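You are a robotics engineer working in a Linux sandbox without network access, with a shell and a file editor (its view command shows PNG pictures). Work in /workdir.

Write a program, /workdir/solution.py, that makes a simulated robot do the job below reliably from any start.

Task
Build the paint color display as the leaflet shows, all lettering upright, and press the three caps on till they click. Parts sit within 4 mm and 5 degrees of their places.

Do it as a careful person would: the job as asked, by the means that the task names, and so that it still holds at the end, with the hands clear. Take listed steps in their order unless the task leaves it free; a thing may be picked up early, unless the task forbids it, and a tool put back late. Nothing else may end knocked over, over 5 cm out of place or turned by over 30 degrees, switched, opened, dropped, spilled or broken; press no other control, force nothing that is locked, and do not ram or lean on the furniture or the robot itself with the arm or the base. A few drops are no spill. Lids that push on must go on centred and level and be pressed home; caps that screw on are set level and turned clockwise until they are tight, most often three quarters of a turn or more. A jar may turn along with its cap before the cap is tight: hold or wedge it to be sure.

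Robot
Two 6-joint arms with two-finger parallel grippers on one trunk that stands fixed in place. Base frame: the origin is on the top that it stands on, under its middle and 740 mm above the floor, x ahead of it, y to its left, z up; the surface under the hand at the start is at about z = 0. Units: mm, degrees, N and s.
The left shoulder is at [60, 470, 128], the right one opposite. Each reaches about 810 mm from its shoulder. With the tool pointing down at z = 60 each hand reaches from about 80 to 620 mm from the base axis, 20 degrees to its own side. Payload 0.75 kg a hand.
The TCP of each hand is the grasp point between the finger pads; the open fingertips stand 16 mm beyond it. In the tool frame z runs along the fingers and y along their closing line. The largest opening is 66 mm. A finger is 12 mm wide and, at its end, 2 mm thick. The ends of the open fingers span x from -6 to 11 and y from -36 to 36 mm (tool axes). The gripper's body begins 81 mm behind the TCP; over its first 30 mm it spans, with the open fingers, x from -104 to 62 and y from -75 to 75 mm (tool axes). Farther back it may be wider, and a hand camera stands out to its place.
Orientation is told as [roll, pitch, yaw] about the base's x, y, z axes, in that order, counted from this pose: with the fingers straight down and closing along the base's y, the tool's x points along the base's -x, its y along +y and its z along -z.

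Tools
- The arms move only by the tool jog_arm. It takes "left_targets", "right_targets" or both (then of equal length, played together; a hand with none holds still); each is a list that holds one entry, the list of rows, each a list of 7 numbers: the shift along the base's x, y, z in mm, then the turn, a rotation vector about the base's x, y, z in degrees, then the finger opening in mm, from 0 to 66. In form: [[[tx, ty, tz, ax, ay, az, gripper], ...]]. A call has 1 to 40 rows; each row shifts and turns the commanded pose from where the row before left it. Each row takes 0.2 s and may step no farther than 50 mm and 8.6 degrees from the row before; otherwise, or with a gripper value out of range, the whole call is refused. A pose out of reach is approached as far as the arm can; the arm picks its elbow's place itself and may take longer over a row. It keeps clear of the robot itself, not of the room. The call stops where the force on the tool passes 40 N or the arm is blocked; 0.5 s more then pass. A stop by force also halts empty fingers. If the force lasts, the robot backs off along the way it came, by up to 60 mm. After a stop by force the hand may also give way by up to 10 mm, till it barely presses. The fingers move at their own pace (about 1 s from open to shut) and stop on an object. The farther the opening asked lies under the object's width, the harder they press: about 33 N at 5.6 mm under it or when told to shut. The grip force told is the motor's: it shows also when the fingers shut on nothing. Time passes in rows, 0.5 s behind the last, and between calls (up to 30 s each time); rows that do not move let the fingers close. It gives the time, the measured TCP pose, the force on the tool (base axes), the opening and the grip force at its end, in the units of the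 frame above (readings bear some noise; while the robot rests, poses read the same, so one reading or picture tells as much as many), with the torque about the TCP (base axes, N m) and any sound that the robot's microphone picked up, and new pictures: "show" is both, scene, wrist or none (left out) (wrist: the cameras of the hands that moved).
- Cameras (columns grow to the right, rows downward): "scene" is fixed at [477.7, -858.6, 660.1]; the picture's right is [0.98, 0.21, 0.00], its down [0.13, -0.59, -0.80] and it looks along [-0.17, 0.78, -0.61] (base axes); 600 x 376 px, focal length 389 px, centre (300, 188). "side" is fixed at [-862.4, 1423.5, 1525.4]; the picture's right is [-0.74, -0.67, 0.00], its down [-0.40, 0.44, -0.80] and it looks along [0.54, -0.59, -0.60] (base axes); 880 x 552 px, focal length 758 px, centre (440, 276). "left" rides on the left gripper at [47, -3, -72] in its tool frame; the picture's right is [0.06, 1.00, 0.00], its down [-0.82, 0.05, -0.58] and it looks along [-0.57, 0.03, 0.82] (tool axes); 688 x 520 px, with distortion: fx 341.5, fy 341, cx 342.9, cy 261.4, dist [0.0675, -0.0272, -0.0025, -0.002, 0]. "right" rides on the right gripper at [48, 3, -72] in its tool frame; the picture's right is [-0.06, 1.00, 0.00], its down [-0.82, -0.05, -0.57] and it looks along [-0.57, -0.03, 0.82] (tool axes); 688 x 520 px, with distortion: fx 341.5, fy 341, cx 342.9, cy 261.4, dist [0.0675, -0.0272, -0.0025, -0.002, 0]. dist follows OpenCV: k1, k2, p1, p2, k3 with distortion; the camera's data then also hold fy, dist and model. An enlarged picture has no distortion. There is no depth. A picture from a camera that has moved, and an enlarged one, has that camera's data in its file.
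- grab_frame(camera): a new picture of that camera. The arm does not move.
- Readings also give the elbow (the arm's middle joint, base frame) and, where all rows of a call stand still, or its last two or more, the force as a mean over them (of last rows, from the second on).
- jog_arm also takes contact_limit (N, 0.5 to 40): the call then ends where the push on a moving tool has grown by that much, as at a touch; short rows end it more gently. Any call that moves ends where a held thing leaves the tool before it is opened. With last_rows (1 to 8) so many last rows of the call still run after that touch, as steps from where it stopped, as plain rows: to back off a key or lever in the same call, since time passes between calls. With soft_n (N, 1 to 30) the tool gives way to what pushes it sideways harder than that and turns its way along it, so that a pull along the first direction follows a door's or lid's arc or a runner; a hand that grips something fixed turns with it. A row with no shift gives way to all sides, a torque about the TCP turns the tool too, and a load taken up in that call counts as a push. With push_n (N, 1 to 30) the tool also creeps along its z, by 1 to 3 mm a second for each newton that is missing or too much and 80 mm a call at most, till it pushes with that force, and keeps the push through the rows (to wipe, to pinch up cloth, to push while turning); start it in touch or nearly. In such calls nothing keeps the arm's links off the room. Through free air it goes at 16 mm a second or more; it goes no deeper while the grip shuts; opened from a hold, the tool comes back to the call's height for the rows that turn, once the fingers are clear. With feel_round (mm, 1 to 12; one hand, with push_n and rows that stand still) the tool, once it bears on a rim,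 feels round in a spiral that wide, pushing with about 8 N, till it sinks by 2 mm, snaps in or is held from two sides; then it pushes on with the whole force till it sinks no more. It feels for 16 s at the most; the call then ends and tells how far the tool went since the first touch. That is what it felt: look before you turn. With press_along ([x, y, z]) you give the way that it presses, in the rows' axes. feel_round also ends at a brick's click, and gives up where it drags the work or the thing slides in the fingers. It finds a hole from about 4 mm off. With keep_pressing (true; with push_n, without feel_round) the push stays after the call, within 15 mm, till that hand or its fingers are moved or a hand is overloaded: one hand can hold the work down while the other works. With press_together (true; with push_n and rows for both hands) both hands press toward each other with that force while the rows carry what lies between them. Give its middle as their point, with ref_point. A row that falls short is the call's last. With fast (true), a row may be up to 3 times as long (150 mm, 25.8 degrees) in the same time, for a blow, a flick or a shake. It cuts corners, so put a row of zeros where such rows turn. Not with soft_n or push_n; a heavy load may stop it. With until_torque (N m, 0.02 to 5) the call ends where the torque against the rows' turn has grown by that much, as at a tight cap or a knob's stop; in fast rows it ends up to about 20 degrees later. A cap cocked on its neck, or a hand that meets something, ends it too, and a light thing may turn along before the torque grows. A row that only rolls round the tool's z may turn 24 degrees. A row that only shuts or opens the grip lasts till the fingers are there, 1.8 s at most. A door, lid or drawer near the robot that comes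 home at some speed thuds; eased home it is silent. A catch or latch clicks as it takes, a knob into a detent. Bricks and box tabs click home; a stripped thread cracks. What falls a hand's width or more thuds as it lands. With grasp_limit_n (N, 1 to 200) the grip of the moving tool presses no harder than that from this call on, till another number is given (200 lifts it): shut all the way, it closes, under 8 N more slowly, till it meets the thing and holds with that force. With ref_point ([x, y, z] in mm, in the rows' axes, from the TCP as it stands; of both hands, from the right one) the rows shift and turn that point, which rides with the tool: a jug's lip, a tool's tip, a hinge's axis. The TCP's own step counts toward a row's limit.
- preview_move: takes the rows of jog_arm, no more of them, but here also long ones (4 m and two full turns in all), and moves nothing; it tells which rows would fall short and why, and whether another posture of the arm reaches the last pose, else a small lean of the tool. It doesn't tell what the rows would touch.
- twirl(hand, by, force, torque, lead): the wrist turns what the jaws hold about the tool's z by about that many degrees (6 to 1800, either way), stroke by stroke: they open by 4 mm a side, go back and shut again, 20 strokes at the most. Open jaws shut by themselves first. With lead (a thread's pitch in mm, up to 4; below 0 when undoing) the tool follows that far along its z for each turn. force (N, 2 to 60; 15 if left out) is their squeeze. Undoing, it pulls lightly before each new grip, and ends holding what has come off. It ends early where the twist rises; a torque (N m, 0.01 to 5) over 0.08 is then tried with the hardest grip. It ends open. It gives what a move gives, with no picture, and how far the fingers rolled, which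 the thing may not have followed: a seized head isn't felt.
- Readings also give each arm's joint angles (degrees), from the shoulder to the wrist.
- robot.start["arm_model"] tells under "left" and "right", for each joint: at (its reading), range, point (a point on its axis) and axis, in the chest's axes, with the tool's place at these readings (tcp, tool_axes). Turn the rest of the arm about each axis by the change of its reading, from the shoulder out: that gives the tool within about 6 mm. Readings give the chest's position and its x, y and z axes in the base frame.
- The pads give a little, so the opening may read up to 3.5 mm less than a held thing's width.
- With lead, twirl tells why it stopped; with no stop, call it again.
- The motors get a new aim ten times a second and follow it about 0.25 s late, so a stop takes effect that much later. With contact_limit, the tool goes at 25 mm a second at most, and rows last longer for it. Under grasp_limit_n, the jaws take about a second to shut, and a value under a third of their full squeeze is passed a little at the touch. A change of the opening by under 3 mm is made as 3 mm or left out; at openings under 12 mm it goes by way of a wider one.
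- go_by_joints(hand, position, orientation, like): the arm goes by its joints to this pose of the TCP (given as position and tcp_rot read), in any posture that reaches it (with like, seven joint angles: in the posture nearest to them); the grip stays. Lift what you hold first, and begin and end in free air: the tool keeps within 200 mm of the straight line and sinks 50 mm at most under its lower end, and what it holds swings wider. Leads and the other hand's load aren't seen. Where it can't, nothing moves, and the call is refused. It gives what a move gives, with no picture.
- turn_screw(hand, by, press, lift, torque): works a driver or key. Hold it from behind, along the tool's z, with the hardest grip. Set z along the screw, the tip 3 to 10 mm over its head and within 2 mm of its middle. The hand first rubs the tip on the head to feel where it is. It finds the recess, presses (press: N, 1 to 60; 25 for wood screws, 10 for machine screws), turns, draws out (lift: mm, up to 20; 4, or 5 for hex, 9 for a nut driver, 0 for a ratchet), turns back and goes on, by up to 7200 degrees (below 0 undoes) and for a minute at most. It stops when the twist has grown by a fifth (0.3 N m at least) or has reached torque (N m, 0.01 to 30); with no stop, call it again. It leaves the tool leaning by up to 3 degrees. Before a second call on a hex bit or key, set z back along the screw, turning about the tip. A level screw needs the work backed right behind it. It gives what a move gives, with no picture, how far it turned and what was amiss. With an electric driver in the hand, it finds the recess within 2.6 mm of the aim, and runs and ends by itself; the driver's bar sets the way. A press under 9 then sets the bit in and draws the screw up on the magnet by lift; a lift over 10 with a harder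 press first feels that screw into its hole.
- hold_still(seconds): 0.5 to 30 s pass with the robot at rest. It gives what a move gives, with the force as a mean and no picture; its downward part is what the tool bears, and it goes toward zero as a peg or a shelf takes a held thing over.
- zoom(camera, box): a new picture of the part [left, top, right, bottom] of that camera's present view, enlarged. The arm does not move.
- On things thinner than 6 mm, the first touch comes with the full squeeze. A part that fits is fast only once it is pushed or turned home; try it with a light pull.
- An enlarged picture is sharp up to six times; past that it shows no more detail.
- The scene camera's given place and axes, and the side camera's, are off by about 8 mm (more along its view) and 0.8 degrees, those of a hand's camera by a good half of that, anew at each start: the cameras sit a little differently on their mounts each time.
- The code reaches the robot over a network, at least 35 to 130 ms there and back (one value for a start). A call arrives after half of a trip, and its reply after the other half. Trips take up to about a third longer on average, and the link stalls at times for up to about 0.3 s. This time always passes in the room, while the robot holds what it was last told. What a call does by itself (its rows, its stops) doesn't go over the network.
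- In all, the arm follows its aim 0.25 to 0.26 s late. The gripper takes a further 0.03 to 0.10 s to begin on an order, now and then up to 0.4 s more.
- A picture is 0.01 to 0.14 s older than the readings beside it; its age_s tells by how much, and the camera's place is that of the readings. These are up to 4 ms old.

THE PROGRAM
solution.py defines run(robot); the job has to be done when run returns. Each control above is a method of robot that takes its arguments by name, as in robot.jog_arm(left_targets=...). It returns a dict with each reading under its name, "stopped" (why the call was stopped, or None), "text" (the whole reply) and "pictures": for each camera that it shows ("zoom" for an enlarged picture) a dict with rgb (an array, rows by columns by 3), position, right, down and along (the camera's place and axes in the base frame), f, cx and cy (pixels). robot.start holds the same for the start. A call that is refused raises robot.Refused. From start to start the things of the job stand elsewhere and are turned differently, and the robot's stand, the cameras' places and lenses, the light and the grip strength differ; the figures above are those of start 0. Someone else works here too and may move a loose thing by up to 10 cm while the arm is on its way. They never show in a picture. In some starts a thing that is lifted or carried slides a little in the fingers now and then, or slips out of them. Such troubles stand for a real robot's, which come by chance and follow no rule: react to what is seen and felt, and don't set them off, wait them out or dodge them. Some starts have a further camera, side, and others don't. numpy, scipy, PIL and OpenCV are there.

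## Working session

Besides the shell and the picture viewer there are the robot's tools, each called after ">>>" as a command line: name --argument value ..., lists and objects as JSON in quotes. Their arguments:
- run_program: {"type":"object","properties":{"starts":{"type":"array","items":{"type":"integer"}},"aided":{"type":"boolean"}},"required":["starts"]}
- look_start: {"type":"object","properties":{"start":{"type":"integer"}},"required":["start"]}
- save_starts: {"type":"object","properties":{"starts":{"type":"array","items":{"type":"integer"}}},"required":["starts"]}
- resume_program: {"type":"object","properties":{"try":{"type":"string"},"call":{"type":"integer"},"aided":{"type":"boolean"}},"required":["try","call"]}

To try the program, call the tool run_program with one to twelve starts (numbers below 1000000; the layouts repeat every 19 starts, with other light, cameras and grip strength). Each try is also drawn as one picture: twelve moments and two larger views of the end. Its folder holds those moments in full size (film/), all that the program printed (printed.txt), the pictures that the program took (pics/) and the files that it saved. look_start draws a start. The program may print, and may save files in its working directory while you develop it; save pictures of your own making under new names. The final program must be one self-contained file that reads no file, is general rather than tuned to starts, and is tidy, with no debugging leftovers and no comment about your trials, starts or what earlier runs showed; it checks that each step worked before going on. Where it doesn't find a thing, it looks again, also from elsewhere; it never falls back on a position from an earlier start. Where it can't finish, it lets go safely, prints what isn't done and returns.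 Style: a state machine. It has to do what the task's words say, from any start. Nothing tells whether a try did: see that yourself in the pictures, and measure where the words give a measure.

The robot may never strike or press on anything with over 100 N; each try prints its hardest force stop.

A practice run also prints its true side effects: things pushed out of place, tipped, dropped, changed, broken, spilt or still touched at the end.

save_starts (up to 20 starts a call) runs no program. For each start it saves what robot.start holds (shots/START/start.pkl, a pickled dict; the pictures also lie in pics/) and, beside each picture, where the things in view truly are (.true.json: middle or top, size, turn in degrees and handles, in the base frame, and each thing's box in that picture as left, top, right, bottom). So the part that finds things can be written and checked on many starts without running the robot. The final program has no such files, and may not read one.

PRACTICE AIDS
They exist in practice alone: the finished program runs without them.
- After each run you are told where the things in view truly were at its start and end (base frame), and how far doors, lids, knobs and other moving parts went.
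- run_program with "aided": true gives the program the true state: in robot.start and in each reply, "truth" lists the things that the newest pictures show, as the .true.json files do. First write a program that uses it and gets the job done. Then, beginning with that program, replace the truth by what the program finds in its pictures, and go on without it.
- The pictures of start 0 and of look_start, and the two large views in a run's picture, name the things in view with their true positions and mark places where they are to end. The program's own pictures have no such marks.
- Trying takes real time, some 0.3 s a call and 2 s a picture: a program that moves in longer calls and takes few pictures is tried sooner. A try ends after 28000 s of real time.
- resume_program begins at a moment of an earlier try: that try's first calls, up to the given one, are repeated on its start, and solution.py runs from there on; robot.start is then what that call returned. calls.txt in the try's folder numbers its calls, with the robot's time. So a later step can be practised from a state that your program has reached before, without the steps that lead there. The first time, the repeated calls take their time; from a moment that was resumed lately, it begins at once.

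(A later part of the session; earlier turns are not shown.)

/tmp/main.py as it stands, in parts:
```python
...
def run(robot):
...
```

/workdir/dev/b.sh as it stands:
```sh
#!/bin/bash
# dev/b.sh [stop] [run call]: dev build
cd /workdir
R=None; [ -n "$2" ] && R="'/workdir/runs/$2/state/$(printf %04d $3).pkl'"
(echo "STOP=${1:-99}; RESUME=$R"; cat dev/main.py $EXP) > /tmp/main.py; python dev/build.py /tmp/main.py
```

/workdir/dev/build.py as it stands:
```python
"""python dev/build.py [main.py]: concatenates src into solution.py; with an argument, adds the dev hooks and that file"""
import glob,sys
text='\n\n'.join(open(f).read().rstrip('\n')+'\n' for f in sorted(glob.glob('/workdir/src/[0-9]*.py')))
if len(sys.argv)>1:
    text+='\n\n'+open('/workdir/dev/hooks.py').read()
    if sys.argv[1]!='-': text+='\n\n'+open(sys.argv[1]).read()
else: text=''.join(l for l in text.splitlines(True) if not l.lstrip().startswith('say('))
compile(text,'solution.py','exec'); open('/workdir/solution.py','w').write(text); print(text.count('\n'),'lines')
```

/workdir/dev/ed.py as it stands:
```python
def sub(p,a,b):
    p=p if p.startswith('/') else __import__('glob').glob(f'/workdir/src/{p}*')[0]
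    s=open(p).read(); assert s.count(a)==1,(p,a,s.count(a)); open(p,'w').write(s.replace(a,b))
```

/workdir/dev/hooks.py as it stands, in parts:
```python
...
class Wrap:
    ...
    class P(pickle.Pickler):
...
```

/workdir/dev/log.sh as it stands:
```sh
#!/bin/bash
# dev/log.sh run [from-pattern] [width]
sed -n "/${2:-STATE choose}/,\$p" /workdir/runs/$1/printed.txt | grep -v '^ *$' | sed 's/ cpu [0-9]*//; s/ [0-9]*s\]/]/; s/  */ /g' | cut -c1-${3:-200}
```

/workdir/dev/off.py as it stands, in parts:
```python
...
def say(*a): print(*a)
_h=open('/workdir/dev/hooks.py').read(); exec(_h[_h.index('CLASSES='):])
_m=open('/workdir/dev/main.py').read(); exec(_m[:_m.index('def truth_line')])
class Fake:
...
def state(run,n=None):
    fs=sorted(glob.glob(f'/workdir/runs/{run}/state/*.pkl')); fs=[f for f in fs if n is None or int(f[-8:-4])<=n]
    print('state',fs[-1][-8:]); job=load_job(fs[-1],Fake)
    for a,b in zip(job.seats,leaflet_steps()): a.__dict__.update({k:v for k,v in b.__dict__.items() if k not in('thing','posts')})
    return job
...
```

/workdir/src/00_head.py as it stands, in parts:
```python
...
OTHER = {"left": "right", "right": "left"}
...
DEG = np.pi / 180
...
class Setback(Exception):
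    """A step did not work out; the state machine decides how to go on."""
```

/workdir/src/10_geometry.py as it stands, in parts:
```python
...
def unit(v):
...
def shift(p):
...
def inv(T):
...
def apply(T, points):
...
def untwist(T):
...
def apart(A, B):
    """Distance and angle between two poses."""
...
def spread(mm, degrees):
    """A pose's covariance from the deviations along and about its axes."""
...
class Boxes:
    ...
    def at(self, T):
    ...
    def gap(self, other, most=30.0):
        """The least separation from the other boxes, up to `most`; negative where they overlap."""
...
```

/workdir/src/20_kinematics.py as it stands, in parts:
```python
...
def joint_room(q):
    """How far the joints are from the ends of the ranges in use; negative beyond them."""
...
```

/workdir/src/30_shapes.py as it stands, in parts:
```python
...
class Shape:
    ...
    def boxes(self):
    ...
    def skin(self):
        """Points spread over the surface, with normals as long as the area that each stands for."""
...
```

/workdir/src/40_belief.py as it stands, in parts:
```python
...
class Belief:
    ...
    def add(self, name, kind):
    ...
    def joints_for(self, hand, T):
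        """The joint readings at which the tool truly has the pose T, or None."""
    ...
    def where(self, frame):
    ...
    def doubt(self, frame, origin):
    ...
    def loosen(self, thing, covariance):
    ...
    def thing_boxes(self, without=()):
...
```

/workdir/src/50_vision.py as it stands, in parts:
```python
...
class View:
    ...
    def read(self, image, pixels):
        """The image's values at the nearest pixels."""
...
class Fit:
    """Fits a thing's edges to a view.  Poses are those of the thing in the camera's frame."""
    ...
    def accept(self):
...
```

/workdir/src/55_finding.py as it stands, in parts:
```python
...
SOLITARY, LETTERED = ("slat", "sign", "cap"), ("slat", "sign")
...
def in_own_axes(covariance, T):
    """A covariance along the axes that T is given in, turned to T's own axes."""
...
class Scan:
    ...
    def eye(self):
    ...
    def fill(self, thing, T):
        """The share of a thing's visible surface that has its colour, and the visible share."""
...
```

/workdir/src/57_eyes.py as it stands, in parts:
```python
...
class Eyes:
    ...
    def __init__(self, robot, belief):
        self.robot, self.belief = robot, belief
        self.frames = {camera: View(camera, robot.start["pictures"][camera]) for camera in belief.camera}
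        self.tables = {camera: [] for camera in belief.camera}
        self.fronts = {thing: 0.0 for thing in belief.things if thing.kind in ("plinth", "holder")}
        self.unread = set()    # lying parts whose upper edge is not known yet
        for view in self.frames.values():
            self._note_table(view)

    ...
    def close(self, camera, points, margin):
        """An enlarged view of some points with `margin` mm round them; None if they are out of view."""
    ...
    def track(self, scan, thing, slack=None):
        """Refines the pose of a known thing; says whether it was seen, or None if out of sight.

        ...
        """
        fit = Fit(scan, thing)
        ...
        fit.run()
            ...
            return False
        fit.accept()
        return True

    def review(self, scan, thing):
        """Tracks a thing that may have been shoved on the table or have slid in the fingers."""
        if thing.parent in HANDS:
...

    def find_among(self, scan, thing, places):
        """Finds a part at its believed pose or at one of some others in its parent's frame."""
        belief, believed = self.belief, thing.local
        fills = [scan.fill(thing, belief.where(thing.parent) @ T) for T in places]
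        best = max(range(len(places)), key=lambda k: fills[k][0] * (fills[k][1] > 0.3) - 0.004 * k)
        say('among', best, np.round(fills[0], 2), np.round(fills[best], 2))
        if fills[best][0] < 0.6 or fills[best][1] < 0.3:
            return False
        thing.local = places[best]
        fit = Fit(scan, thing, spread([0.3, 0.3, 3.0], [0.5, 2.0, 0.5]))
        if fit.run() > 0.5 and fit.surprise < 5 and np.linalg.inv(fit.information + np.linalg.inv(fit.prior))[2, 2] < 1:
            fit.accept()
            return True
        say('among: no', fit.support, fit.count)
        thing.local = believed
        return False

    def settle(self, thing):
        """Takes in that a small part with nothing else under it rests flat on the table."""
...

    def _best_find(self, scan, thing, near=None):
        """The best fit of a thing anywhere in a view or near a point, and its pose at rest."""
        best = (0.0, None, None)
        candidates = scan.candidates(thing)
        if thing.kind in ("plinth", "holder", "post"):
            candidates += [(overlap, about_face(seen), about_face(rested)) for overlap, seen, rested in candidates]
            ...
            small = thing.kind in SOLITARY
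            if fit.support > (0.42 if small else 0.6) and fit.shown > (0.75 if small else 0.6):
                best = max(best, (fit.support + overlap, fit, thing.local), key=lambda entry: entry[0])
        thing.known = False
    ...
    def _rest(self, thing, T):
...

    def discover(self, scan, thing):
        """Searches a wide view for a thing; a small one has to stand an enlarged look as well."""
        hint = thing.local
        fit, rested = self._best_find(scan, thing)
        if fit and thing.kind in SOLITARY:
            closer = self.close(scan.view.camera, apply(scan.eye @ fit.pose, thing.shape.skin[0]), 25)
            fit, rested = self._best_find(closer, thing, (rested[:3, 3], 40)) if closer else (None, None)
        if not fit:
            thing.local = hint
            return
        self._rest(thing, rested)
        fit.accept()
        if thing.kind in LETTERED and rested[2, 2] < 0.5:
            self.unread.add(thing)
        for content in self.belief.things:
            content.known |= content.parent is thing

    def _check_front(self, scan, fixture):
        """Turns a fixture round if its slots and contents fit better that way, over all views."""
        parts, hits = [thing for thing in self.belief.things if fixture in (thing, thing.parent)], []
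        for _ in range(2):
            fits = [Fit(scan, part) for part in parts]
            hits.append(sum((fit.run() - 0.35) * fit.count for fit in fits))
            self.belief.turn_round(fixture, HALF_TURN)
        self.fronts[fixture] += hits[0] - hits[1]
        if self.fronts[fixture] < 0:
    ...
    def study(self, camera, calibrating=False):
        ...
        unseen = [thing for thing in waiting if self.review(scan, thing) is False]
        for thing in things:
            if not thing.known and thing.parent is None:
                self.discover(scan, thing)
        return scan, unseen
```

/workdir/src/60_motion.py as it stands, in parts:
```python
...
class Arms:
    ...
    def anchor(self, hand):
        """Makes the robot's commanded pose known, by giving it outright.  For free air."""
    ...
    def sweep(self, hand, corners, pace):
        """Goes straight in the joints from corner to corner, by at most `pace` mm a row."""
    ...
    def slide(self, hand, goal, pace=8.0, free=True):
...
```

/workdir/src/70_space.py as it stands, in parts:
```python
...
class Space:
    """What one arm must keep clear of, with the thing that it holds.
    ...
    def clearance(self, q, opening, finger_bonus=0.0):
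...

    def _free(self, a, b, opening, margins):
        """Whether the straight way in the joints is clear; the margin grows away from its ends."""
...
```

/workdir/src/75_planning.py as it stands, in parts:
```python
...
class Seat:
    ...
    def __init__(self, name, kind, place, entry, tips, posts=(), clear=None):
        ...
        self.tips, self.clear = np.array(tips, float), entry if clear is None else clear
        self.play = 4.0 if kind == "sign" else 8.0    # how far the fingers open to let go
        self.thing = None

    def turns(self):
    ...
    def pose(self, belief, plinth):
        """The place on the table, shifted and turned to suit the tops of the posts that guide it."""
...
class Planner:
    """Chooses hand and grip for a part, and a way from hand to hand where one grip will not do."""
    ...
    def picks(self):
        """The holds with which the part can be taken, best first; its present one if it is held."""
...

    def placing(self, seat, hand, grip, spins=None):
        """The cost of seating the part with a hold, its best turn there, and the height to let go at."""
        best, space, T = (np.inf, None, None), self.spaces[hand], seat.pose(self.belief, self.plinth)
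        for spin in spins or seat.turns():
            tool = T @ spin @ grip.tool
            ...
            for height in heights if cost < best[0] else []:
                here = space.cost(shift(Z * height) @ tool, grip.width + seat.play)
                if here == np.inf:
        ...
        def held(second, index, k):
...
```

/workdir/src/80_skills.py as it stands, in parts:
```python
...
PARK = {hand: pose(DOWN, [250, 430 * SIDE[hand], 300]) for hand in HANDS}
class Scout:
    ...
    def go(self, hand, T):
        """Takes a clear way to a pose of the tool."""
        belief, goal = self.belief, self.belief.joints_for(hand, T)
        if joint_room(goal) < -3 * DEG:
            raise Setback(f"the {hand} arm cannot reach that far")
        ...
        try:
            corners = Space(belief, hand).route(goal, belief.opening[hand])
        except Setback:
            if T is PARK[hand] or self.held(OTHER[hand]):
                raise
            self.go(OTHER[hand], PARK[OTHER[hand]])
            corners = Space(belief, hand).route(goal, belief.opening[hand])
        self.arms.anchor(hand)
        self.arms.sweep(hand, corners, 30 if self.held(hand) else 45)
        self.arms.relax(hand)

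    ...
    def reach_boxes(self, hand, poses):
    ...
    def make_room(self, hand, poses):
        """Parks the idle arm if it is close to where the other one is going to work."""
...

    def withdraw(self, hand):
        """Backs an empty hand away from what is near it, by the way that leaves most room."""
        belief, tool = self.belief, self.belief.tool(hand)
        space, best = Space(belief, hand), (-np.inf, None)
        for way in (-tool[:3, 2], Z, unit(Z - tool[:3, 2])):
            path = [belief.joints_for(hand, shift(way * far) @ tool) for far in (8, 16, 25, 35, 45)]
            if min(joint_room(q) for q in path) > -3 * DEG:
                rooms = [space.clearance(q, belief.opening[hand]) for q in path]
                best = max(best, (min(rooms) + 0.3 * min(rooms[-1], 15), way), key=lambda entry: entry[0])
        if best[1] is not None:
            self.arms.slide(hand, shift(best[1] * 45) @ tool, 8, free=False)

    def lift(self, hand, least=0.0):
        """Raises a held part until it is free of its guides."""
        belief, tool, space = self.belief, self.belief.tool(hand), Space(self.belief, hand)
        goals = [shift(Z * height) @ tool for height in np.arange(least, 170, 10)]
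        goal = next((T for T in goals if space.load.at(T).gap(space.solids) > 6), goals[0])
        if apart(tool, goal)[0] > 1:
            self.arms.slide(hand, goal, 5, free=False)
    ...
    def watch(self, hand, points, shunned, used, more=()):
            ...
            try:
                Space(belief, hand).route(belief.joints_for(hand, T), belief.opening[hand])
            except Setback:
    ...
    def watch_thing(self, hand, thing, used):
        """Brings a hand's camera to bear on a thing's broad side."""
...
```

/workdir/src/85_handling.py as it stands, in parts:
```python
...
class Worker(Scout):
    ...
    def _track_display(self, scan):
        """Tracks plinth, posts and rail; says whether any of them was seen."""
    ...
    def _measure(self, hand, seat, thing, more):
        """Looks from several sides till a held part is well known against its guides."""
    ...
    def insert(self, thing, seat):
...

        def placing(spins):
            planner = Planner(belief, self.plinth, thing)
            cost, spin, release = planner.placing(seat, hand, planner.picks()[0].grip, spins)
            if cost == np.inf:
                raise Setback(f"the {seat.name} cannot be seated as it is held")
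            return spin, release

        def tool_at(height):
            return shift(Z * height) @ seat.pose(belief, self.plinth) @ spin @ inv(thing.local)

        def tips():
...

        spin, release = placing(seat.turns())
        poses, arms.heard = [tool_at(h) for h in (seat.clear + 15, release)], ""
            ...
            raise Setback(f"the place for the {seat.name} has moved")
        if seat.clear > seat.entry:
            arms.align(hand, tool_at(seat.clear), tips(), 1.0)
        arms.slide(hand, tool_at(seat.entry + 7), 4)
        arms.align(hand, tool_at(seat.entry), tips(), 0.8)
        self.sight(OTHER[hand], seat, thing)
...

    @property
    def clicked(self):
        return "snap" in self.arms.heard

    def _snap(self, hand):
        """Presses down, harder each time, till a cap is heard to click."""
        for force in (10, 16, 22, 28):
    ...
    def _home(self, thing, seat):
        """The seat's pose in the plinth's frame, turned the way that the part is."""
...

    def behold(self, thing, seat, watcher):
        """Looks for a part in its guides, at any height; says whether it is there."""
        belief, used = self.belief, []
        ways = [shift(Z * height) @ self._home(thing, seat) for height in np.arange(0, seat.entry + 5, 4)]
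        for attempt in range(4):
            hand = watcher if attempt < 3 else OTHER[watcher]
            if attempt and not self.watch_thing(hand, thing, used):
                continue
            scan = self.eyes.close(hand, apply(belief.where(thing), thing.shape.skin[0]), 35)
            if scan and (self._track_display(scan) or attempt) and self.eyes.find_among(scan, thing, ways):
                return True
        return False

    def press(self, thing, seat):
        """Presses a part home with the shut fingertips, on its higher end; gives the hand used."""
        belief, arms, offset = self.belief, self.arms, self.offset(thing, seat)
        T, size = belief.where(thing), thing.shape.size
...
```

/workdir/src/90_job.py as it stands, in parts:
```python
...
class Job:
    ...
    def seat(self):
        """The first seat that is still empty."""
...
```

```bash
cd /workdir; cat > /tmp/e.py <<'E'
exec(open('/workdir/dev/ed.py').read())
def cut(p,a,b,new):
    p=__import__('glob').glob(f'/workdir/src/{p}*')[0]; s=open(p).read(); i=s.index(a); j=s.index(b,i) if b else len(s); open(p,'w').write(s[:i]+new+s[j:])
open('/workdir/dev/ed.py','a').write('''def cut(p,a,b,new):
    p=__import__('glob').glob(f'/workdir/src/{p}*')[0]; s=open(p).read(); i=s.index(a); j=s.index(b,i) if b else len(s); open(p,'w').write(s[:i]+new+s[j:])
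''')
cut('57','    def find_among(','    def settle(','''    def find_among(self, scan, thing, places):
        """Finds a part near one of some poses in its parent's frame; the first is the likeliest."""
        belief, best = self.belief, (0.45, None, thing.local)
        for place in places:
            filled, shown = scan.fill(thing, belief.where(thing.parent) @ place)
            if filled > 0.7 and shown > 0.3:
                thing.local = place
                fit = Fit(scan, thing, spread([0.3, 0.3, 2.0], [0.5, 1.5, 0.5]))
                worth = fit.run() + 0.06 * (place is places[0])
                say('among', round(place[2, 3] - places[0][2, 3]), np.round([filled, shown, fit.support], 2))
                if worth > best[0] and fit.surprise < 5 and fit.posterior[2, 2] < 0.8:
                    best = (worth, fit, place)
        _, fit, thing.local = best
        if fit:
            fit.accept()
        return bool(fit)

''')
sub('50','''    @property
    def merit(self):''','''    @property
    def posterior(self):
        return np.linalg.inv(self.information + np.linalg.inv(self.prior))

    @property
    def merit(self):''')
sub('57','''        fit.accept()
        return True

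    def review(''','''        fit.accept()
        self.trust[thing] = max(self.trust[thing], fit.support)
        return True

    def review(''')
sub('57','''        self.unread = set()    # lying parts whose upper edge is not known yet
''','''        self.unread = set()    # lying parts whose upper edge is not known yet
        self.trust = collections.defaultdict(float)    # a thing's best fit, less its later absences
''')
cut('57','    def discover(','    def _check_front(','''    def discover(self, scan, thing):
        """Searches a wide view for a thing that is unknown or in doubt.

        A small one has to stand an enlarged look as well.
        """
        belief = self.belief
        before = thing.local, thing.known, belief.P.copy()
        fit, rested = self._best_find(scan, thing)
        if fit and thing.kind in SOLITARY:
            closer = self.close(scan.view.camera, apply(scan.eye @ fit.pose, thing.shape.skin[0]), 25)
            fit, rested = self._best_find(closer, thing, (rested[:3, 3], 40)) if closer else (None, None)
        if not fit or before[1] and fit.support < self.trust[thing] + 0.08:
            thing.local, thing.known, belief.P = before
            return False
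        self._rest(thing, rested)
        fit.accept()
        self.trust[thing] = fit.support
        self.unread.discard(thing)
        if thing.kind in LETTERED and rested[2, 2] < 0.5:
            self.unread.add(thing)
        for content in belief.things:
            content.known |= content.parent is thing
        return True

''')
sub('57','''        for thing in things:
            if not thing.known and thing.parent is None:
                self.discover(scan, thing)
        return scan, unseen
''','''        for thing in unseen:
            self.trust[thing] -= 0.05
        for thing in things:
            doubted = thing in unseen and thing.kind in SOLITARY and self.trust[thing] < 0.55
            if thing.parent is None and (doubted or not thing.known) and self.discover(scan, thing) and doubted:
                unseen.remove(thing)
        return scan, unseen
''')
sub('57','''            if fit.support > (0.42 if small else 0.6) and fit.shown > (0.75 if small else 0.6):
''','''            if small and thing.shape.boxes.at(scan.eye @ fit.pose).gap(leaflet) < 0:
                continue
            if fit.support > (0.42 if small else 0.6) and fit.shown > (0.75 if small else 0.6):
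''')
sub('57','''        candidates = scan.candidates(thing)
''','''        leaflet = self.belief.thing_boxes([other for other in self.belief.things if other.kind != "leaflet"])
        candidates = scan.candidates(thing)
''')
cut('85','    def behold(','    def press(','''    def behold(self, thing, seat, watcher):
        """Looks for a part in its guides, at any height; says whether it is there."""
        belief, used, coloured = self.belief, [], 0
        places = [shift(Z * height) @ self._home(thing, seat) for height in np.arange(0, seat.entry + 5, 5)]
        for attempt, hand in enumerate([watcher] * 3 + [OTHER[watcher]]):
            if attempt and not self.watch_thing(hand, thing, used):
                continue
            scan = self.eyes.close(hand, apply(belief.where(thing), thing.shape.skin[0]), 35)
            if scan and (self._track_display(scan) or attempt):
                if self.eyes.find_among(scan, thing, places):
                    return True
                filled, shown = scan.fill(thing, belief.where(self.plinth) @ places[0])
                coloured += filled > 0.85 and shown > 0.5
        return coloured >= 2

''')
cut('70','    def _free(',None,'''    def _free(self, a, b, opening, margins, grace):
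        """Whether the straight way in the joints is clear; the margin grows away from its ends."""
        length = abs(b - a) @ [550, 550, 450, 220, 250, 120] + 1e-6
        way = 0.0
        while way < length:
            margin = min(margins[0], margins[1] + 0.1 * max(way - grace, 0),
                         margins[2] + 0.1 * max(length - way - grace, 0))
            spare = self.clearance(a + (b - a) * way / length, opening) - margin
            if spare < 0:
                return False
            way += max(spare + 0.7 * margin, 6.0)
        return True

    def route(self, goal, opening, thorough=True):
        """Corners of a clear way to the goal's joint readings: A* over ever more sampled poses."""
        belief, hand, rng = self.belief, self.hand, np.random.default_rng(0)
        start = belief.joints[hand]
        nodes = [start, goal]
        for q, back, up in itertools.product((start, goal), (0, 35, 70), (0, 30, 70, 150)):
            nodes.append(belief.joints_for(hand, shift(Z * up) @ belief.tool(hand, q) @ shift(Z * -back)))
        nodes += [q - np.eye(6)[1] * lift * DEG for q in (start, goal) for lift in (8, 20)]
        for extra, widest, grace in ((12, 16, 25), (60, 15, 90), (160, 9, 200))[:2 + thorough]:
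            for share in rng.uniform(-0.1, 1.1, extra):
                nodes.append(start + share * (goal - start) + rng.normal([0, -20, 0, 0, 0, 0], 22) * DEG)
            for q in (start, goal) * (extra // 6):
                nodes.append(belief.joints_for(hand, shift(rng.normal([0, 0, 25], 35)) @ belief.tool(hand, q)))
            nodes = nodes[:2] + [q for q in nodes[2:] if joint_room(q) > 0 and self.clearance(q, opening) > 10]
            margins = [self.clearance(q, opening) - 1.5 for q in nodes]
            queue, closed = [(0.0, 0.0, [0])], set()
            while queue:
                _, cost, path = heapq.heappop(queue)
                last = path[-1]
                if last in closed or last and not self._free(nodes[path[-2]], nodes[last], opening,
                                                             (widest, margins[path[-2]], margins[last]), grace):
                    continue
                if last == 1:
                    return [nodes[k] for k in path[1:]]
                closed.add(last)
                for k in set(range(len(nodes))) - closed:
                    way = cost + 0.15 + np.linalg.norm(nodes[k] - nodes[last])
                    heapq.heappush(queue, (way + np.linalg.norm(nodes[k] - goal), way, path + [k]))
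        raise Setback(f"no clear way for the {hand} arm")
''')
sub('80','''            corners = Space(belief, hand).route(goal, belief.opening[hand])
        except Setback:
            if T is PARK[hand] or self.held(OTHER[hand]):
                raise
            self.go(OTHER[hand], PARK[OTHER[hand]])
            corners = Space(belief, hand).route(goal, belief.opening[hand])
        self.arms.anchor(hand)
        self.arms.sweep(hand, corners, 30 if self.held(hand) else 45)
''','''            corners = Space(belief, hand).route(goal, opening, thorough=False)
        except Setback:
            if T is not PARK[hand] and not self.held(OTHER[hand]):
                self.go(OTHER[hand], PARK[OTHER[hand]])
            corners = Space(belief, hand).route(goal, opening)
        tight = min(Space(belief, hand).clearance(q, opening) for q in (belief.joints[hand], goal)) < 8
        self.arms.anchor(hand)
        self.arms.sweep(hand, corners, 20 if tight else 30 if self.held(hand) else 45)
''')
sub('80','''        belief, goal = self.belief, self.belief.joints_for(hand, T)
''','''        belief, goal, opening = self.belief, self.belief.joints_for(hand, T), self.belief.opening[hand]
''')
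sub('80','''route(belief.joints_for(hand, T), belief.opening[hand])''','''route(belief.joints_for(hand, T), belief.opening[hand], thorough=False)''')
cut('80','    def withdraw(','    def lift(','''    def withdraw(self, hand):
        """Backs an empty hand away from what is near it, by the way that leaves most room."""
        belief, tool = self.belief, self.belief.tool(hand)
        space, best = Space(belief, hand), (-np.inf, None)
        for way in (-tool[:3, 2], Z, unit(Z - tool[:3, 2])):
            least = np.inf
            for far in (8, 16, 25, 35, 45, 55, 65, 75):
                q = belief.joints_for(hand, shift(way * far) @ tool)
                if joint_room(q) < -3 * DEG:
                    break
                room = space.clearance(q, belief.opening[hand])
                least = min(least, room)
                if far >= 25:
                    best = max(best, (least + 0.3 * min(room, 20) - 0.02 * far, way * far), key=lambda entry: entry[0])
        if best[1] is not None:
            self.arms.slide(hand, shift(best[1]) @ tool, 8, free=False)

''')
sub('75','''        self.play = 4.0 if kind == "sign" else 8.0    # how far the fingers open to let go
''','''        self.play = 4.0 if kind == "sign" else 8.0    # how far the fingers open to let go
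        self.hover = np.array([0, -12.0 * (kind == "sign"), self.clear + 15])    # where the part is measured
''')
sub('75','''grip.width + seat.play)''','''grip.width + seat.play - 2)''')
sub('85','''        def placing(spins):
            planner = Planner(belief, self.plinth, thing)
            cost, spin, release = planner.placing(seat, hand, planner.picks()[0].grip, spins)
            if cost == np.inf:
                raise Setback(f"the {seat.name} cannot be seated as it is held")
            return spin, release

        def tool_at(height):
            return shift(Z * height) @ seat.pose(belief, self.plinth) @ spin @ inv(thing.local)
''','''        def tool_at(offset):
            return seat.pose(belief, self.plinth) @ shift(offset) @ spin @ inv(thing.local)
''')
cut('85','        spin, release = placing(seat.turns())','        if seat.clear > seat.entry:','''        planner, gripped = Planner(belief, self.plinth, thing), thing.local
        _, spin, release = planner.placing(seat, hand, planner.picks()[0].grip)
        poses, arms.heard = [tool_at(seat.hover), tool_at(Z * release)], ""
        self.make_room(hand, poses)
        self.go(hand, poses[0])
        belief.loosen(thing, in_own_axes(spread([1.0, 0.05, 1.0], [0.1, 2.0, 0.1]), thing.local))
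        self._measure(hand, seat, thing, [self.reach_boxes(hand, poses)])
        far, turned = untwist(gripped @ inv(thing.local)).reshape(2, 3)
        if np.linalg.norm(far) > 5 or np.linalg.norm(turned) > 6 * DEG:
            raise Setback(f"the {seat.name} has slid in the fingers")
        if apart(belief.tool(hand), tool_at(seat.hover))[0] > 25:
            raise Setback(f"the place for the {seat.name} has moved")
''')
s=open('/workdir/src/85_handling.py').read()
s=s.replace('tool_at(seat.clear)','tool_at(Z * seat.clear)').replace('tool_at(seat.entry + 7)','tool_at(Z * (seat.entry + 7))').replace('tool_at(seat.entry)','tool_at(Z * seat.entry)')
open('/workdir/src/85_handling.py','w').write(s)
sub('75','''    def placing(self, seat, hand, grip, spins=None):''','''    def placing(self, seat, hand, grip):''')
sub('75','''spins or seat.turns()''','''seat.turns()''')
sub('/workdir/dev/main.py',"            for a,b in zip(job.seats","            job.worker.eyes.__dict__.setdefault('trust',collections.defaultdict(lambda:0.8).copy() if 0 else collections.defaultdict(float))\n            for a,b in zip(job.seats")
E
python /tmp/e.py; cat > /tmp/o.py <<'E'
exec(open('/workdir/dev/off.py').read())
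for run,n in(('025_start31',159),('025_start35',198),('025_start34',824)):
    job=state(run,n); b=job.belief; t=time.time()
    print(np.round(np.array(Space(b,'right').route(b.joints_for('right',PARK['right']),b.opening['right']))/DEG),time.time()-t)
E
python /tmp/o.py; dev/b.sh 99 025_start34 808
```

```text
state 0159.pkl
[[ 46.  14.  66.   9.  77. -40.]
 [ 13. -29. 104.  -1. 103.  14.]] 0.08308148384094238
state 0198.pkl
[[ 49.  22.  53.   0. 100. 126.]
 [ 11. -30. 104.   2. 107.  12.]] 0.07549476623535156
state 0824.pkl
[[  -5.   -9.  141.   37.  107. -116.]
 [  12.  -29.  104.   -0.  105.   12.]] 0.5418100357055664
2444 lines
```

>>> resume_program --try "025_start34" --call 808 --aided true

```text
start 34: the program ran to its end; ended at 1621 s after 47 calls; force stops 0; side effects: none; picture: runs/026_start34/film.png
truly, at the start (base frame, mm): display plinth middle [216.0, -173.0, 17.0], turned -66.0 degrees; title sign middle [476.0, -85.0, 16.0], turned 65.0 degrees; top rail middle [181.0, 108.0, 6.0], turned 84.0 degrees; grooved post middle [430.0, -225.0, 93.0], turned -94.0 degrees; grooved post middle [426.0, -291.0, 93.0], turned -94.0 degrees; grooved post middle [422.0, -357.0, 93.0], turned -94.0 degrees; red sample slat middle [376.0, 135.0, 5.0], turned 175.0 degrees; orange sample slat middle [179.0, 337.0, 16.0], turned -16.0 degrees; yellow sample slat middle [274.0, 144.0, 16.0], turned 129.0 degrees; white sample slat middle [374.0, 450.0, 16.0], turned -40.0 degrees; black sample slat middle [484.0, 191.0, 16.0], turned 179.0 degrees; blue sample slat middle [394.0, 68.0, 16.0], turned 106.0 degrees; green sample slat middle [473.0, 371.0, 16.0], turned -85.0 degrees; pink sample slat middle [269.0, 35.0, 16.0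], turned -67.0 degrees; china post cap middle [286.0, -398.0, 12.0], turned 179.0 degrees; china post cap middle [185.0, -367.0, 12.0], turned -122.0 degrees
truly, at the end (base frame, mm): display plinth middle [217.0, -173.0, 17.0], turned -66.0 degrees; title sign middle [188.0, -187.0, 38.0], turned 114.0 degrees; top rail middle [229.0, -167.0, 170.0], turned -66.0 degrees; grooved post middle [188.0, -76.0, 99.0], turned -66.0 degrees; grooved post middle [229.0, -167.0, 99.0], turned -66.0 degrees; grooved post middle [270.0, -258.0, 99.0], turned -66.0 degrees; red sample slat middle [208.0, -121.0, 50.0], turned 114.0 degrees; orange sample slat middle [209.0, -122.0, 82.0], turned 114.0 degrees; yellow sample slat middle [209.0, -121.0, 114.0], turned -66.0 degrees; white sample slat middle [208.0, -121.0, 146.0], turned 114.0 degrees; black sample slat middle [250.0, -213.0, 50.0], turned -66.0 degrees; blue sample slat middle [250.0, -213.0, 82.0], turned 114.0 degrees; green sample slat middle [250.0, -213.0, 114.0], turned -66.0 degrees; pink sample slat middle [250.0, -212.0, 146.0], turned 115.0 degrees; china post cap middle [229.0, -167.0, 188.0], turned -102.0 degrees; china post cap middle [270.0, -258.0, 188.0], turned -40.0 degrees
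```

```bash
cd /workdir; dev/log.sh 026_start34 "STATE" 200 | grep -v TRUTH | head -40
```

```text
[808] STATE insert 15 sign sign 1.6 Rx-56p60 seat 
[815] pic812 scene f3099 !plinth:0.38/0.6/0.1mm !post:0.42/0.3/0.0mm post:0.67/0.1/0.0mm post:0.48/0.2/0.0mm rail:0.49/0.5/0.0mm
[818] pic815 left f1124 plinth:0.76/0.9/1.3mm post:0.63/0.5/0.1mm sign:0.55/1.1/0.3mm
[819] pic818 left f1325 plinth:0.56/1.0/1.3mm rail:0.66/0.4/0.1mm !sign:0.45/1.3/0.4mm
[820] pic819 left f342 plinth:0.64/0.9/0.2mm holder:0.77/0.7/0.2mm leaflet:1.00/0.0/0.0mm !cap:0.41/0.7/0.1mm cap:0.71/1.3/0.7mm rail:0.55/1.3/0.3mm !cap:0.45/0.7/0.1mm
[821] pic820 left f1325 plinth:0.52/0.3/0.1mm rail:0.70/0.1/0.0mm !sign:0.46/1.1/0.6mm
[822] pic821 left f342 plinth:0.67/0.5/0.1mm holder:0.78/0.4/0.1mm leaflet:0.98/0.1/0.0mm !cap:0.43/0.6/0.1mm cap:0.71/0.4/0.1mm rail:0.57/0.9/0.1mm !cap:0.44/0.6/0.1mm
[823] pic822 left f1334 plinth:0.55/0.3/0.1mm rail:0.69/0.1/0.0mm !sign:0.45/0.9/0.7mm
[833] pic823 left f342 plinth:0.68/0.4/0.0mm holder:0.79/0.3/0.0mm leaflet:0.98/0.1/0.0mm !cap:0.40/0.6/0.1mm cap:0.70/0.4/0.1mm rail:0.57/0.7/0.1mm !cap:0.41/0.6/0.1mm
[841] aligned 0.76 h 4.8 sd [0.41 0.36 0.49]
[843] pic833 left f1363 plinth:0.93/0.8/0.3mm rail:0.54/0.9/0.2mm sign:0.58/0.9/1.0mm
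[843] seen: depth 5.7 [-0.09 0.01 4.32 1.93 -0.17 -0.26]
[844] down: height -1.3 release 0.0
[847] pic843 left f1418 plinth:0.74/0.4/0.2mm rail:0.50/0.4/0.1mm sign:0.56/0.6/0.2mm
[847] STATE check 15 sign
[848] among 0 [0.88 0.96 0.61]
[848] among 5 [0.89 1. 0.56]
[848] among 10 [0.82 1. 0.43]
[851] pic848 left f1313 plinth:0.74/1.4/0.4mm rail:0.62/0.4/0.0mm
[851] among 0 [0.97 0.92 0.73]
[851] among 5 [0.93 0.97 0.76]
[851] among 10 [0.81 1. 0.77]
[851] CHECK [ 0.35 0.33 0.88 -1.01 -0.05 -0.44]
[851] pic851 left f926 plinth:0.69/0.8/1.1mm post:0.72/0.1/0.0mm post:0.54/0.8/0.1mm !post:0.25/0.5/0.1mm sign:0.73/1.6/1.1mm
[851] STATE finish 16 None
[855] STATE report 16 None
the display is built
[855] END 959s wall
```

View /workdir/runs/026_start34/film.png

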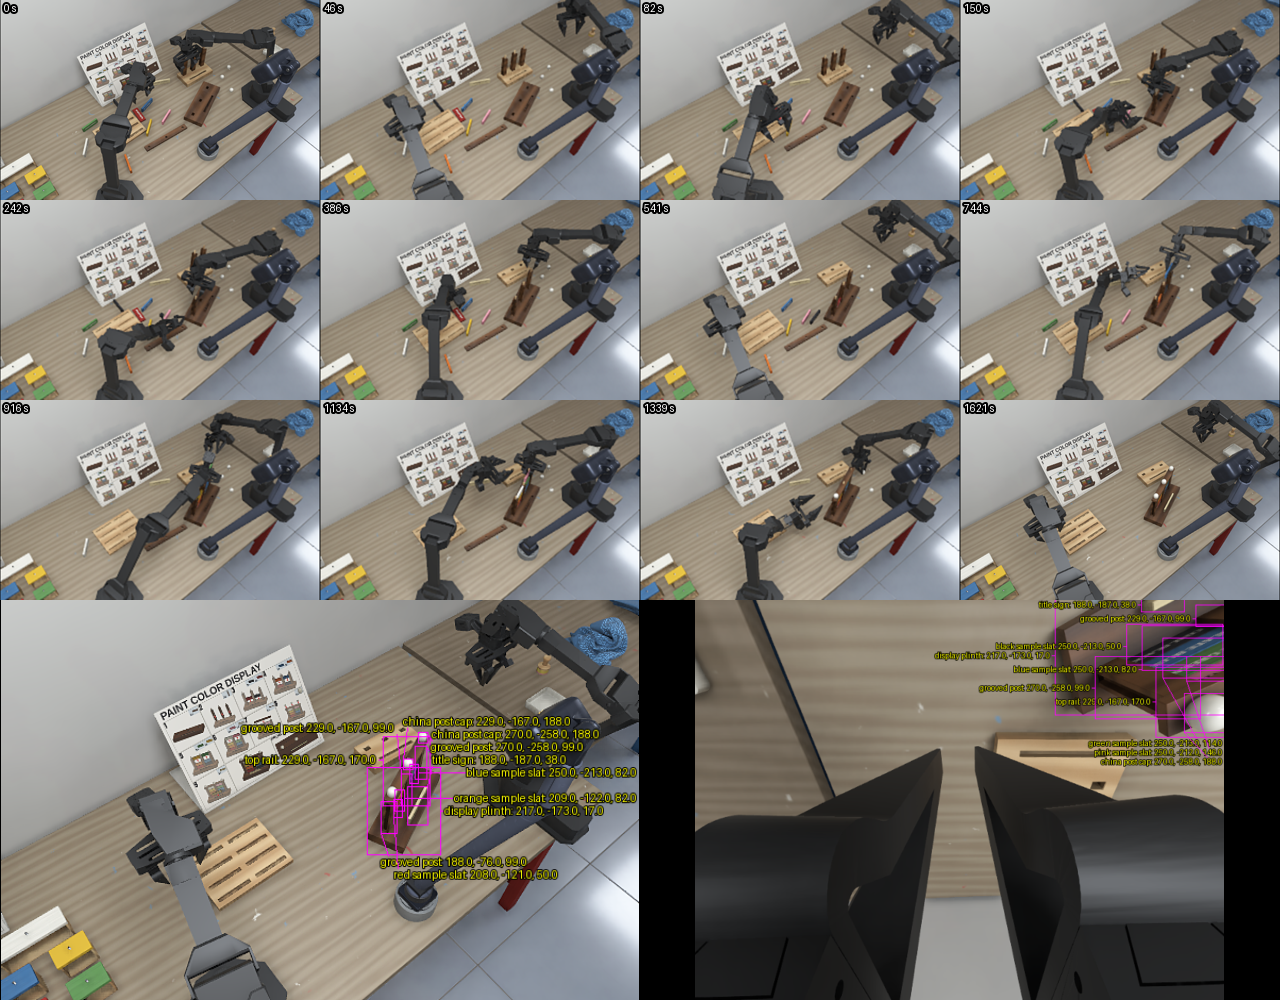

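```bash
cd /workdir; ls; wc -l src/*; cat dev/b.sh; cat dev/main.py; ls runs | tail -12
```

```text
dev
pics
runs
shots
solution.py
src
start0
    26 src/00_head.py
   135 src/10_geometry.py
    99 src/20_kinematics.py
   184 src/30_shapes.py
   173 src/40_belief.py
   161 src/50_vision.py
   147 src/55_finding.py
   219 src/57_eyes.py
   185 src/60_motion.py
    77 src/70_space.py
   261 src/75_planning.py
   157 src/80_skills.py
   274 src/85_handling.py
   196 src/90_job.py
  2294 total
#!/bin/bash
# dev/b.sh [stop] [run call]: dev build
cd /workdir
R=None; [ -n "$2" ] && R="'/workdir/runs/$2/state/$(printf %04d $3).pkl'"
(echo "STOP=${1:-99}; RESUME=$R"; cat dev/main.py $EXP) > /tmp/main.py; python dev/build.py /tmp/main.py
def gd(h):
    if h is None: return ''
    g=h.grip; T=g.tool@PAD; z=T[:3,2]
    return f"{h.hand[0].upper()}{'E' if abs(g.tool[2,1])>.7 else ''}x{T[0,3]:.0f}p{np.degrees(np.arccos(min(1,abs(z[1] if abs(g.tool[2,1])>.7 else z[2])))):.0f}{'' if np.allclose(h.skew,np.eye(4)) else 'skew'}{'tight' if h.spare<SPARE else ''}"
def truth_line(job):
    b=job.belief; pl=[t for t in DEV['truth'] if t['name']=='display plinth']
    if not pl: return
    P=inv(pose(rot(Z*pl[0]['yaw']*DEG),pl[0]['centre'])); out=[]
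    for t in DEV['truth']:
        p=apply(P,t['centre'])
        if t is not pl[0] and abs(p[0])<135 and abs(p[1])<50: out.append(f"{t['name'].split()[0]}{np.round(p).astype(int).tolist()}y{(t['yaw']-pl[0]['yaw']+90)%180-90:.0f}t{t.get('tilt',0)}".replace(' ',''))
    say('TRUTH plinth',pl[0]['centre'],pl[0]['yaw'],*out)
def _state(name):
    f=getattr(Job,name)
    @functools.wraps(f)
    def g(self):
        flush_overlay(); n=sum(s.thing is not None for s in self.seats); p=self.plan
        if name=='choose' and n!=DEV.get('n_done'): truth_line(self); DEV['n_done']=n
        if n>=STOP and name=='choose': return None
        if name=='look_ahead': say('FOUND',[t.name for t in self.belief.things if not t.known],{t.name:round(v) for t,v in self.worker.eyes.fronts.items()},[t.name for t in self.worker.eyes.unread])
        if name!='choose': say('STATE',name,n,self.seat and self.seat.name,*[t.name+'?' for t in self.strays],*([p.thing.name,f'{p.cost:.1f}',gd(p.first),p.way,gd(p.second)] if name in('pick','insert','hand_over','set_down') else []),f'cpu {time.process_time():.0f}')
        if name not in('survey','choose'): save_job(self)
        return f(self)
    setattr(Job,name,g)
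for _n in [n for n,f in vars(Job).items() if callable(f) and n not in('run','__init__') and not n.startswith('_')]: _state(_n)
def run(robot):
    robot=Wrap(robot)
    try:
        if RESUME:
            job=load_job(RESUME,robot); DEV['calls']=int(RESUME[-8:-4])
            job.worker.eyes.__dict__.setdefault('trust',collections.defaultdict(lambda:0.8).copy() if 0 else collections.defaultdict(float))
            for a,b in zip(job.seats,leaflet_steps()): a.__dict__.update({k:v for k,v in b.__dict__.items() if k not in('thing','posts')})
        else: job=Job(robot)
        experiment(job) if 'experiment' in globals() else job.run()
    except Exception:
        import traceback; print(traceback.format_exc())
    flush_overlay(); say('END',f"{time.time()-DEV['t0']:.0f}s wall"); print(' '*2500)
021_start18
022_start18
023_start18
024_start12
024_start15
024_start16
024_start5
025_start24
025_start31
025_start34
025_start35
026_start34
```

```bash
cd /workdir; cat src/90_job.py
```

```text
# ---------------------------------------------------------------------------- the state machine

class Job:
    """Each state is a method that does one step and returns the next state."""

    PATIENCE = 14    # how many tries and setbacks one part may cost

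    def __init__(self, robot):
        self.robot, self.worker = robot, Worker(robot)
        self.belief, self.plinth, self.seats = self.worker.belief, self.worker.plinth, self.worker.seats
        self.plan, self.watcher = None, None
        self.strays, self.failed, self.effort = [], [], collections.Counter()
        self.state = self.survey

    def run(self):
        while self.state:
            try:
                self.state = self.state()
            except (Setback, self.robot.Refused) as trouble:
                print(trouble)
                self.state = {self.let_go: self.finish, self.finish: self.report}.get(self.state, self.recover)

    @property
    def seat(self):
        """The first seat that is still empty."""
        return next((seat for seat in self.seats if seat.thing is None), None)

    def _loose(self):
        seated = [seat.thing for seat in self.seats]
        return [thing for thing in self.worker.parts if thing.known and thing not in seated]

    def _held(self):
        return self.worker.held("left") or self.worker.held("right")

    def _planner(self, thing, **options):
        return Planner(self.belief, self.plinth, thing, failed=self.failed, **options)

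    def _later(self, thing):
        """A planner for the time when the display has grown to where a part is due."""
        due = max(k for k, seat in enumerate(self.seats) if seat.name == thing.name)
        T = self.belief.where(self.plinth)
        return self._planner(thing, more=[SHAPES[seat.kind].boxes.at(T @ seat.place) for seat in self.seats[:due]])

    def _aside(self, thing):
        return self._later(thing).aside(self._planner(thing).picks())

    @staticmethod
    def _ease(planner):
        return min([hold.cost for hold in planner.picks()], default=50.0)

    def _hindrance(self, thing):
        """A loose part that rests on the given one, or else keeps the fingers from it."""
        boxes = thing.shape.boxes.at(self.belief.where(thing))
        near = {other: other.shape.boxes.at(self.belief.where(other)) for other in self._loose()
                if other is not thing and other.kind != "post"}
        for other, its in near.items():
            if its.centre[0, 2] > boxes.centre[0, 2] + 3 and its.gap(boxes.at(shift(Z * 12))) < -2:
                return other
        if self.plan.cost > 12:
            ease = self._ease(self._planner(thing))
            return next((other for other, its in near.items() if its.gap(boxes, 60) < 60
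                         and self._ease(self._planner(thing, without=[other])) < ease - 3), None)
        return None

    # -- the states

    def survey(self):
        self.worker.survey()
        for _ in range(2):
            if not all(thing.known for thing in self.belief.things):
                self.worker.survey(again=True)
        self.belief.surveyed = True
        return self.look_ahead if self.plinth.known else self.let_go

    def look_ahead(self):
        """Notes the parts that the growing display would hem in."""
        plinth = self.plinth.shape.boxes.at(self.belief.where(self.plinth))
        for thing in self._loose():
            if thing.kind != "post" and thing.shape.boxes.at(self.belief.where(thing)).gap(plinth, 100) < 100:
                if self._ease(self._later(thing)) > max(self._ease(self._planner(thing)) + 1.5, 3.0):
                    self.strays.append(thing)
        return self.choose

    def choose(self):
        """Decides what to do next, from what the hands hold and which seat is next."""
        self.worker.note_losses()
        seat, held = self.seat, self._held()
        if seat is None:
            return self.finish
        if self.effort["tries"] > self.PATIENCE:
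            return self.let_go
        due = [thing for thing in self._loose() if thing.name == seat.name]
        if held:
            self.plan = self._planner(held).plan(seat) if held in due and held not in self.strays else self._aside(held)
        elif not due or self.effort["searches"] < 1 and not all(thing.known for thing in self.belief.things):
            return self.search
        elif self.strays:
            self.plan = self._aside(self.strays[0])
            if self.plan.cost == np.inf or not self.plan.thing.known:
                self.strays.pop(0)
                return self.choose
        else:
            self.plan = min((self._planner(thing).plan(seat) for thing in due), key=lambda plan: plan.cost)
        hindrance = None if held else self._hindrance(self.plan.thing)
        if hindrance and self.effort[hindrance] < 2:
            self.effort[hindrance] += 1
            self.strays.insert(0, hindrance)
            return self.choose
        if self.plan.cost == np.inf:
            raise Setback(f"no way to move the {self.plan.thing.name}")
        return {"seat": self.insert, "air": self.hand_over, "table": self.set_down}[self.plan.way] if held else self.pick

    def search(self):
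        self.effort.update(searches=1, tries=3)
        for thing in self.belief.things:
            if not thing.known and thing.parent is None and thing.local[:3, 3].any():
                self.worker.search_round(thing)
        if not all(thing.known for thing in self.belief.things):
            self.worker.survey(again=True)
        return self.choose

    def pick(self):
        self.effort["tries"] += 1
        self.worker.take(self.plan.thing, self.plan.first)
        return self.choose

    def hand_over(self):
        self.effort["tries"] += 1
        giver = self.plan.first
        self.worker.make_room(giver.hand, [self.plan.place @ giver.grip.tool])
        self.worker.go(giver.hand, self.plan.place @ giver.grip.tool)
        self.worker.take(self.plan.thing, self.plan.second)
        return self.choose

    def set_down(self):
        self.worker.set_down(self.plan.thing, self.plan.place)
        if self.plan.thing in self.strays:
            self.strays = [thing for thing in self.strays if thing is not self.plan.thing]
            self.effort["tries"] -= 1
        return self.choose

    def insert(self):
        self.watcher = OTHER[self.plan.thing.parent]
        self.worker.insert(self.plan.thing, self.seat)
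        return self.check

    def check(self):
        """A cap has to have clicked; any other part has to be seen in its seat."""
        seat, thing, worker = self.seat, self.plan.thing, self.worker
        if not (seat.kind == "cap" and worker.clicked):
            if not worker.behold(thing, seat, self.watcher):
                self.belief.lose(thing)
                raise Setback(f"the {seat.name} is not in its place")
            offset = worker.offset(thing, seat)
            say('CHECK', offset / [1, 1, 1, DEG, DEG, DEG])
            if seat.kind == "cap" or np.linalg.norm(offset[:3]) > 3 or np.linalg.norm(offset[3:]) > 4 * DEG:
                self.effort.update(tries=1, presses=1)
                print(f"the {seat.name} is not home yet")
                return self.press if seat.kind != "post" and self.effort["presses"] % 3 else self.choose
        seat.thing, self.failed, self.effort = thing, [], collections.Counter()
        return self.choose

    def press(self):
        self.watcher = OTHER[self.worker.press(self.plan.thing, self.seat)]
        return self.check

    def recover(self):
        """After a setback: notes what was lost, gets the hands free, and shuns the hold that failed."""
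        self.effort["tries"] += 1
        if self.effort["tries"] > self.PATIENCE + 2:
            return self.let_go
        if self.plan and self.plan.first:
            self.failed.append(self.plan.second if self.plan.way == "air" and self._held() else self.plan.first)
        self.worker.note_losses()
        self.worker.back_off()
        return self.choose if self.belief.surveyed else self.survey

    def let_go(self):
        """Puts down what is still held."""
        held = self._held()
        plan = held and self._aside(held)
        if plan and plan.cost < np.inf:
            self.worker.set_down(held, plan.place)
        return self.finish

    def finish(self):
        self.worker.park()
        return self.report

    def report(self):
        missing = [seat.name for seat in self.seats if seat.thing is None]
        print("not done: " + ", ".join(missing) if missing else "the display is built")


def run(robot):
    Job(robot).run()
```

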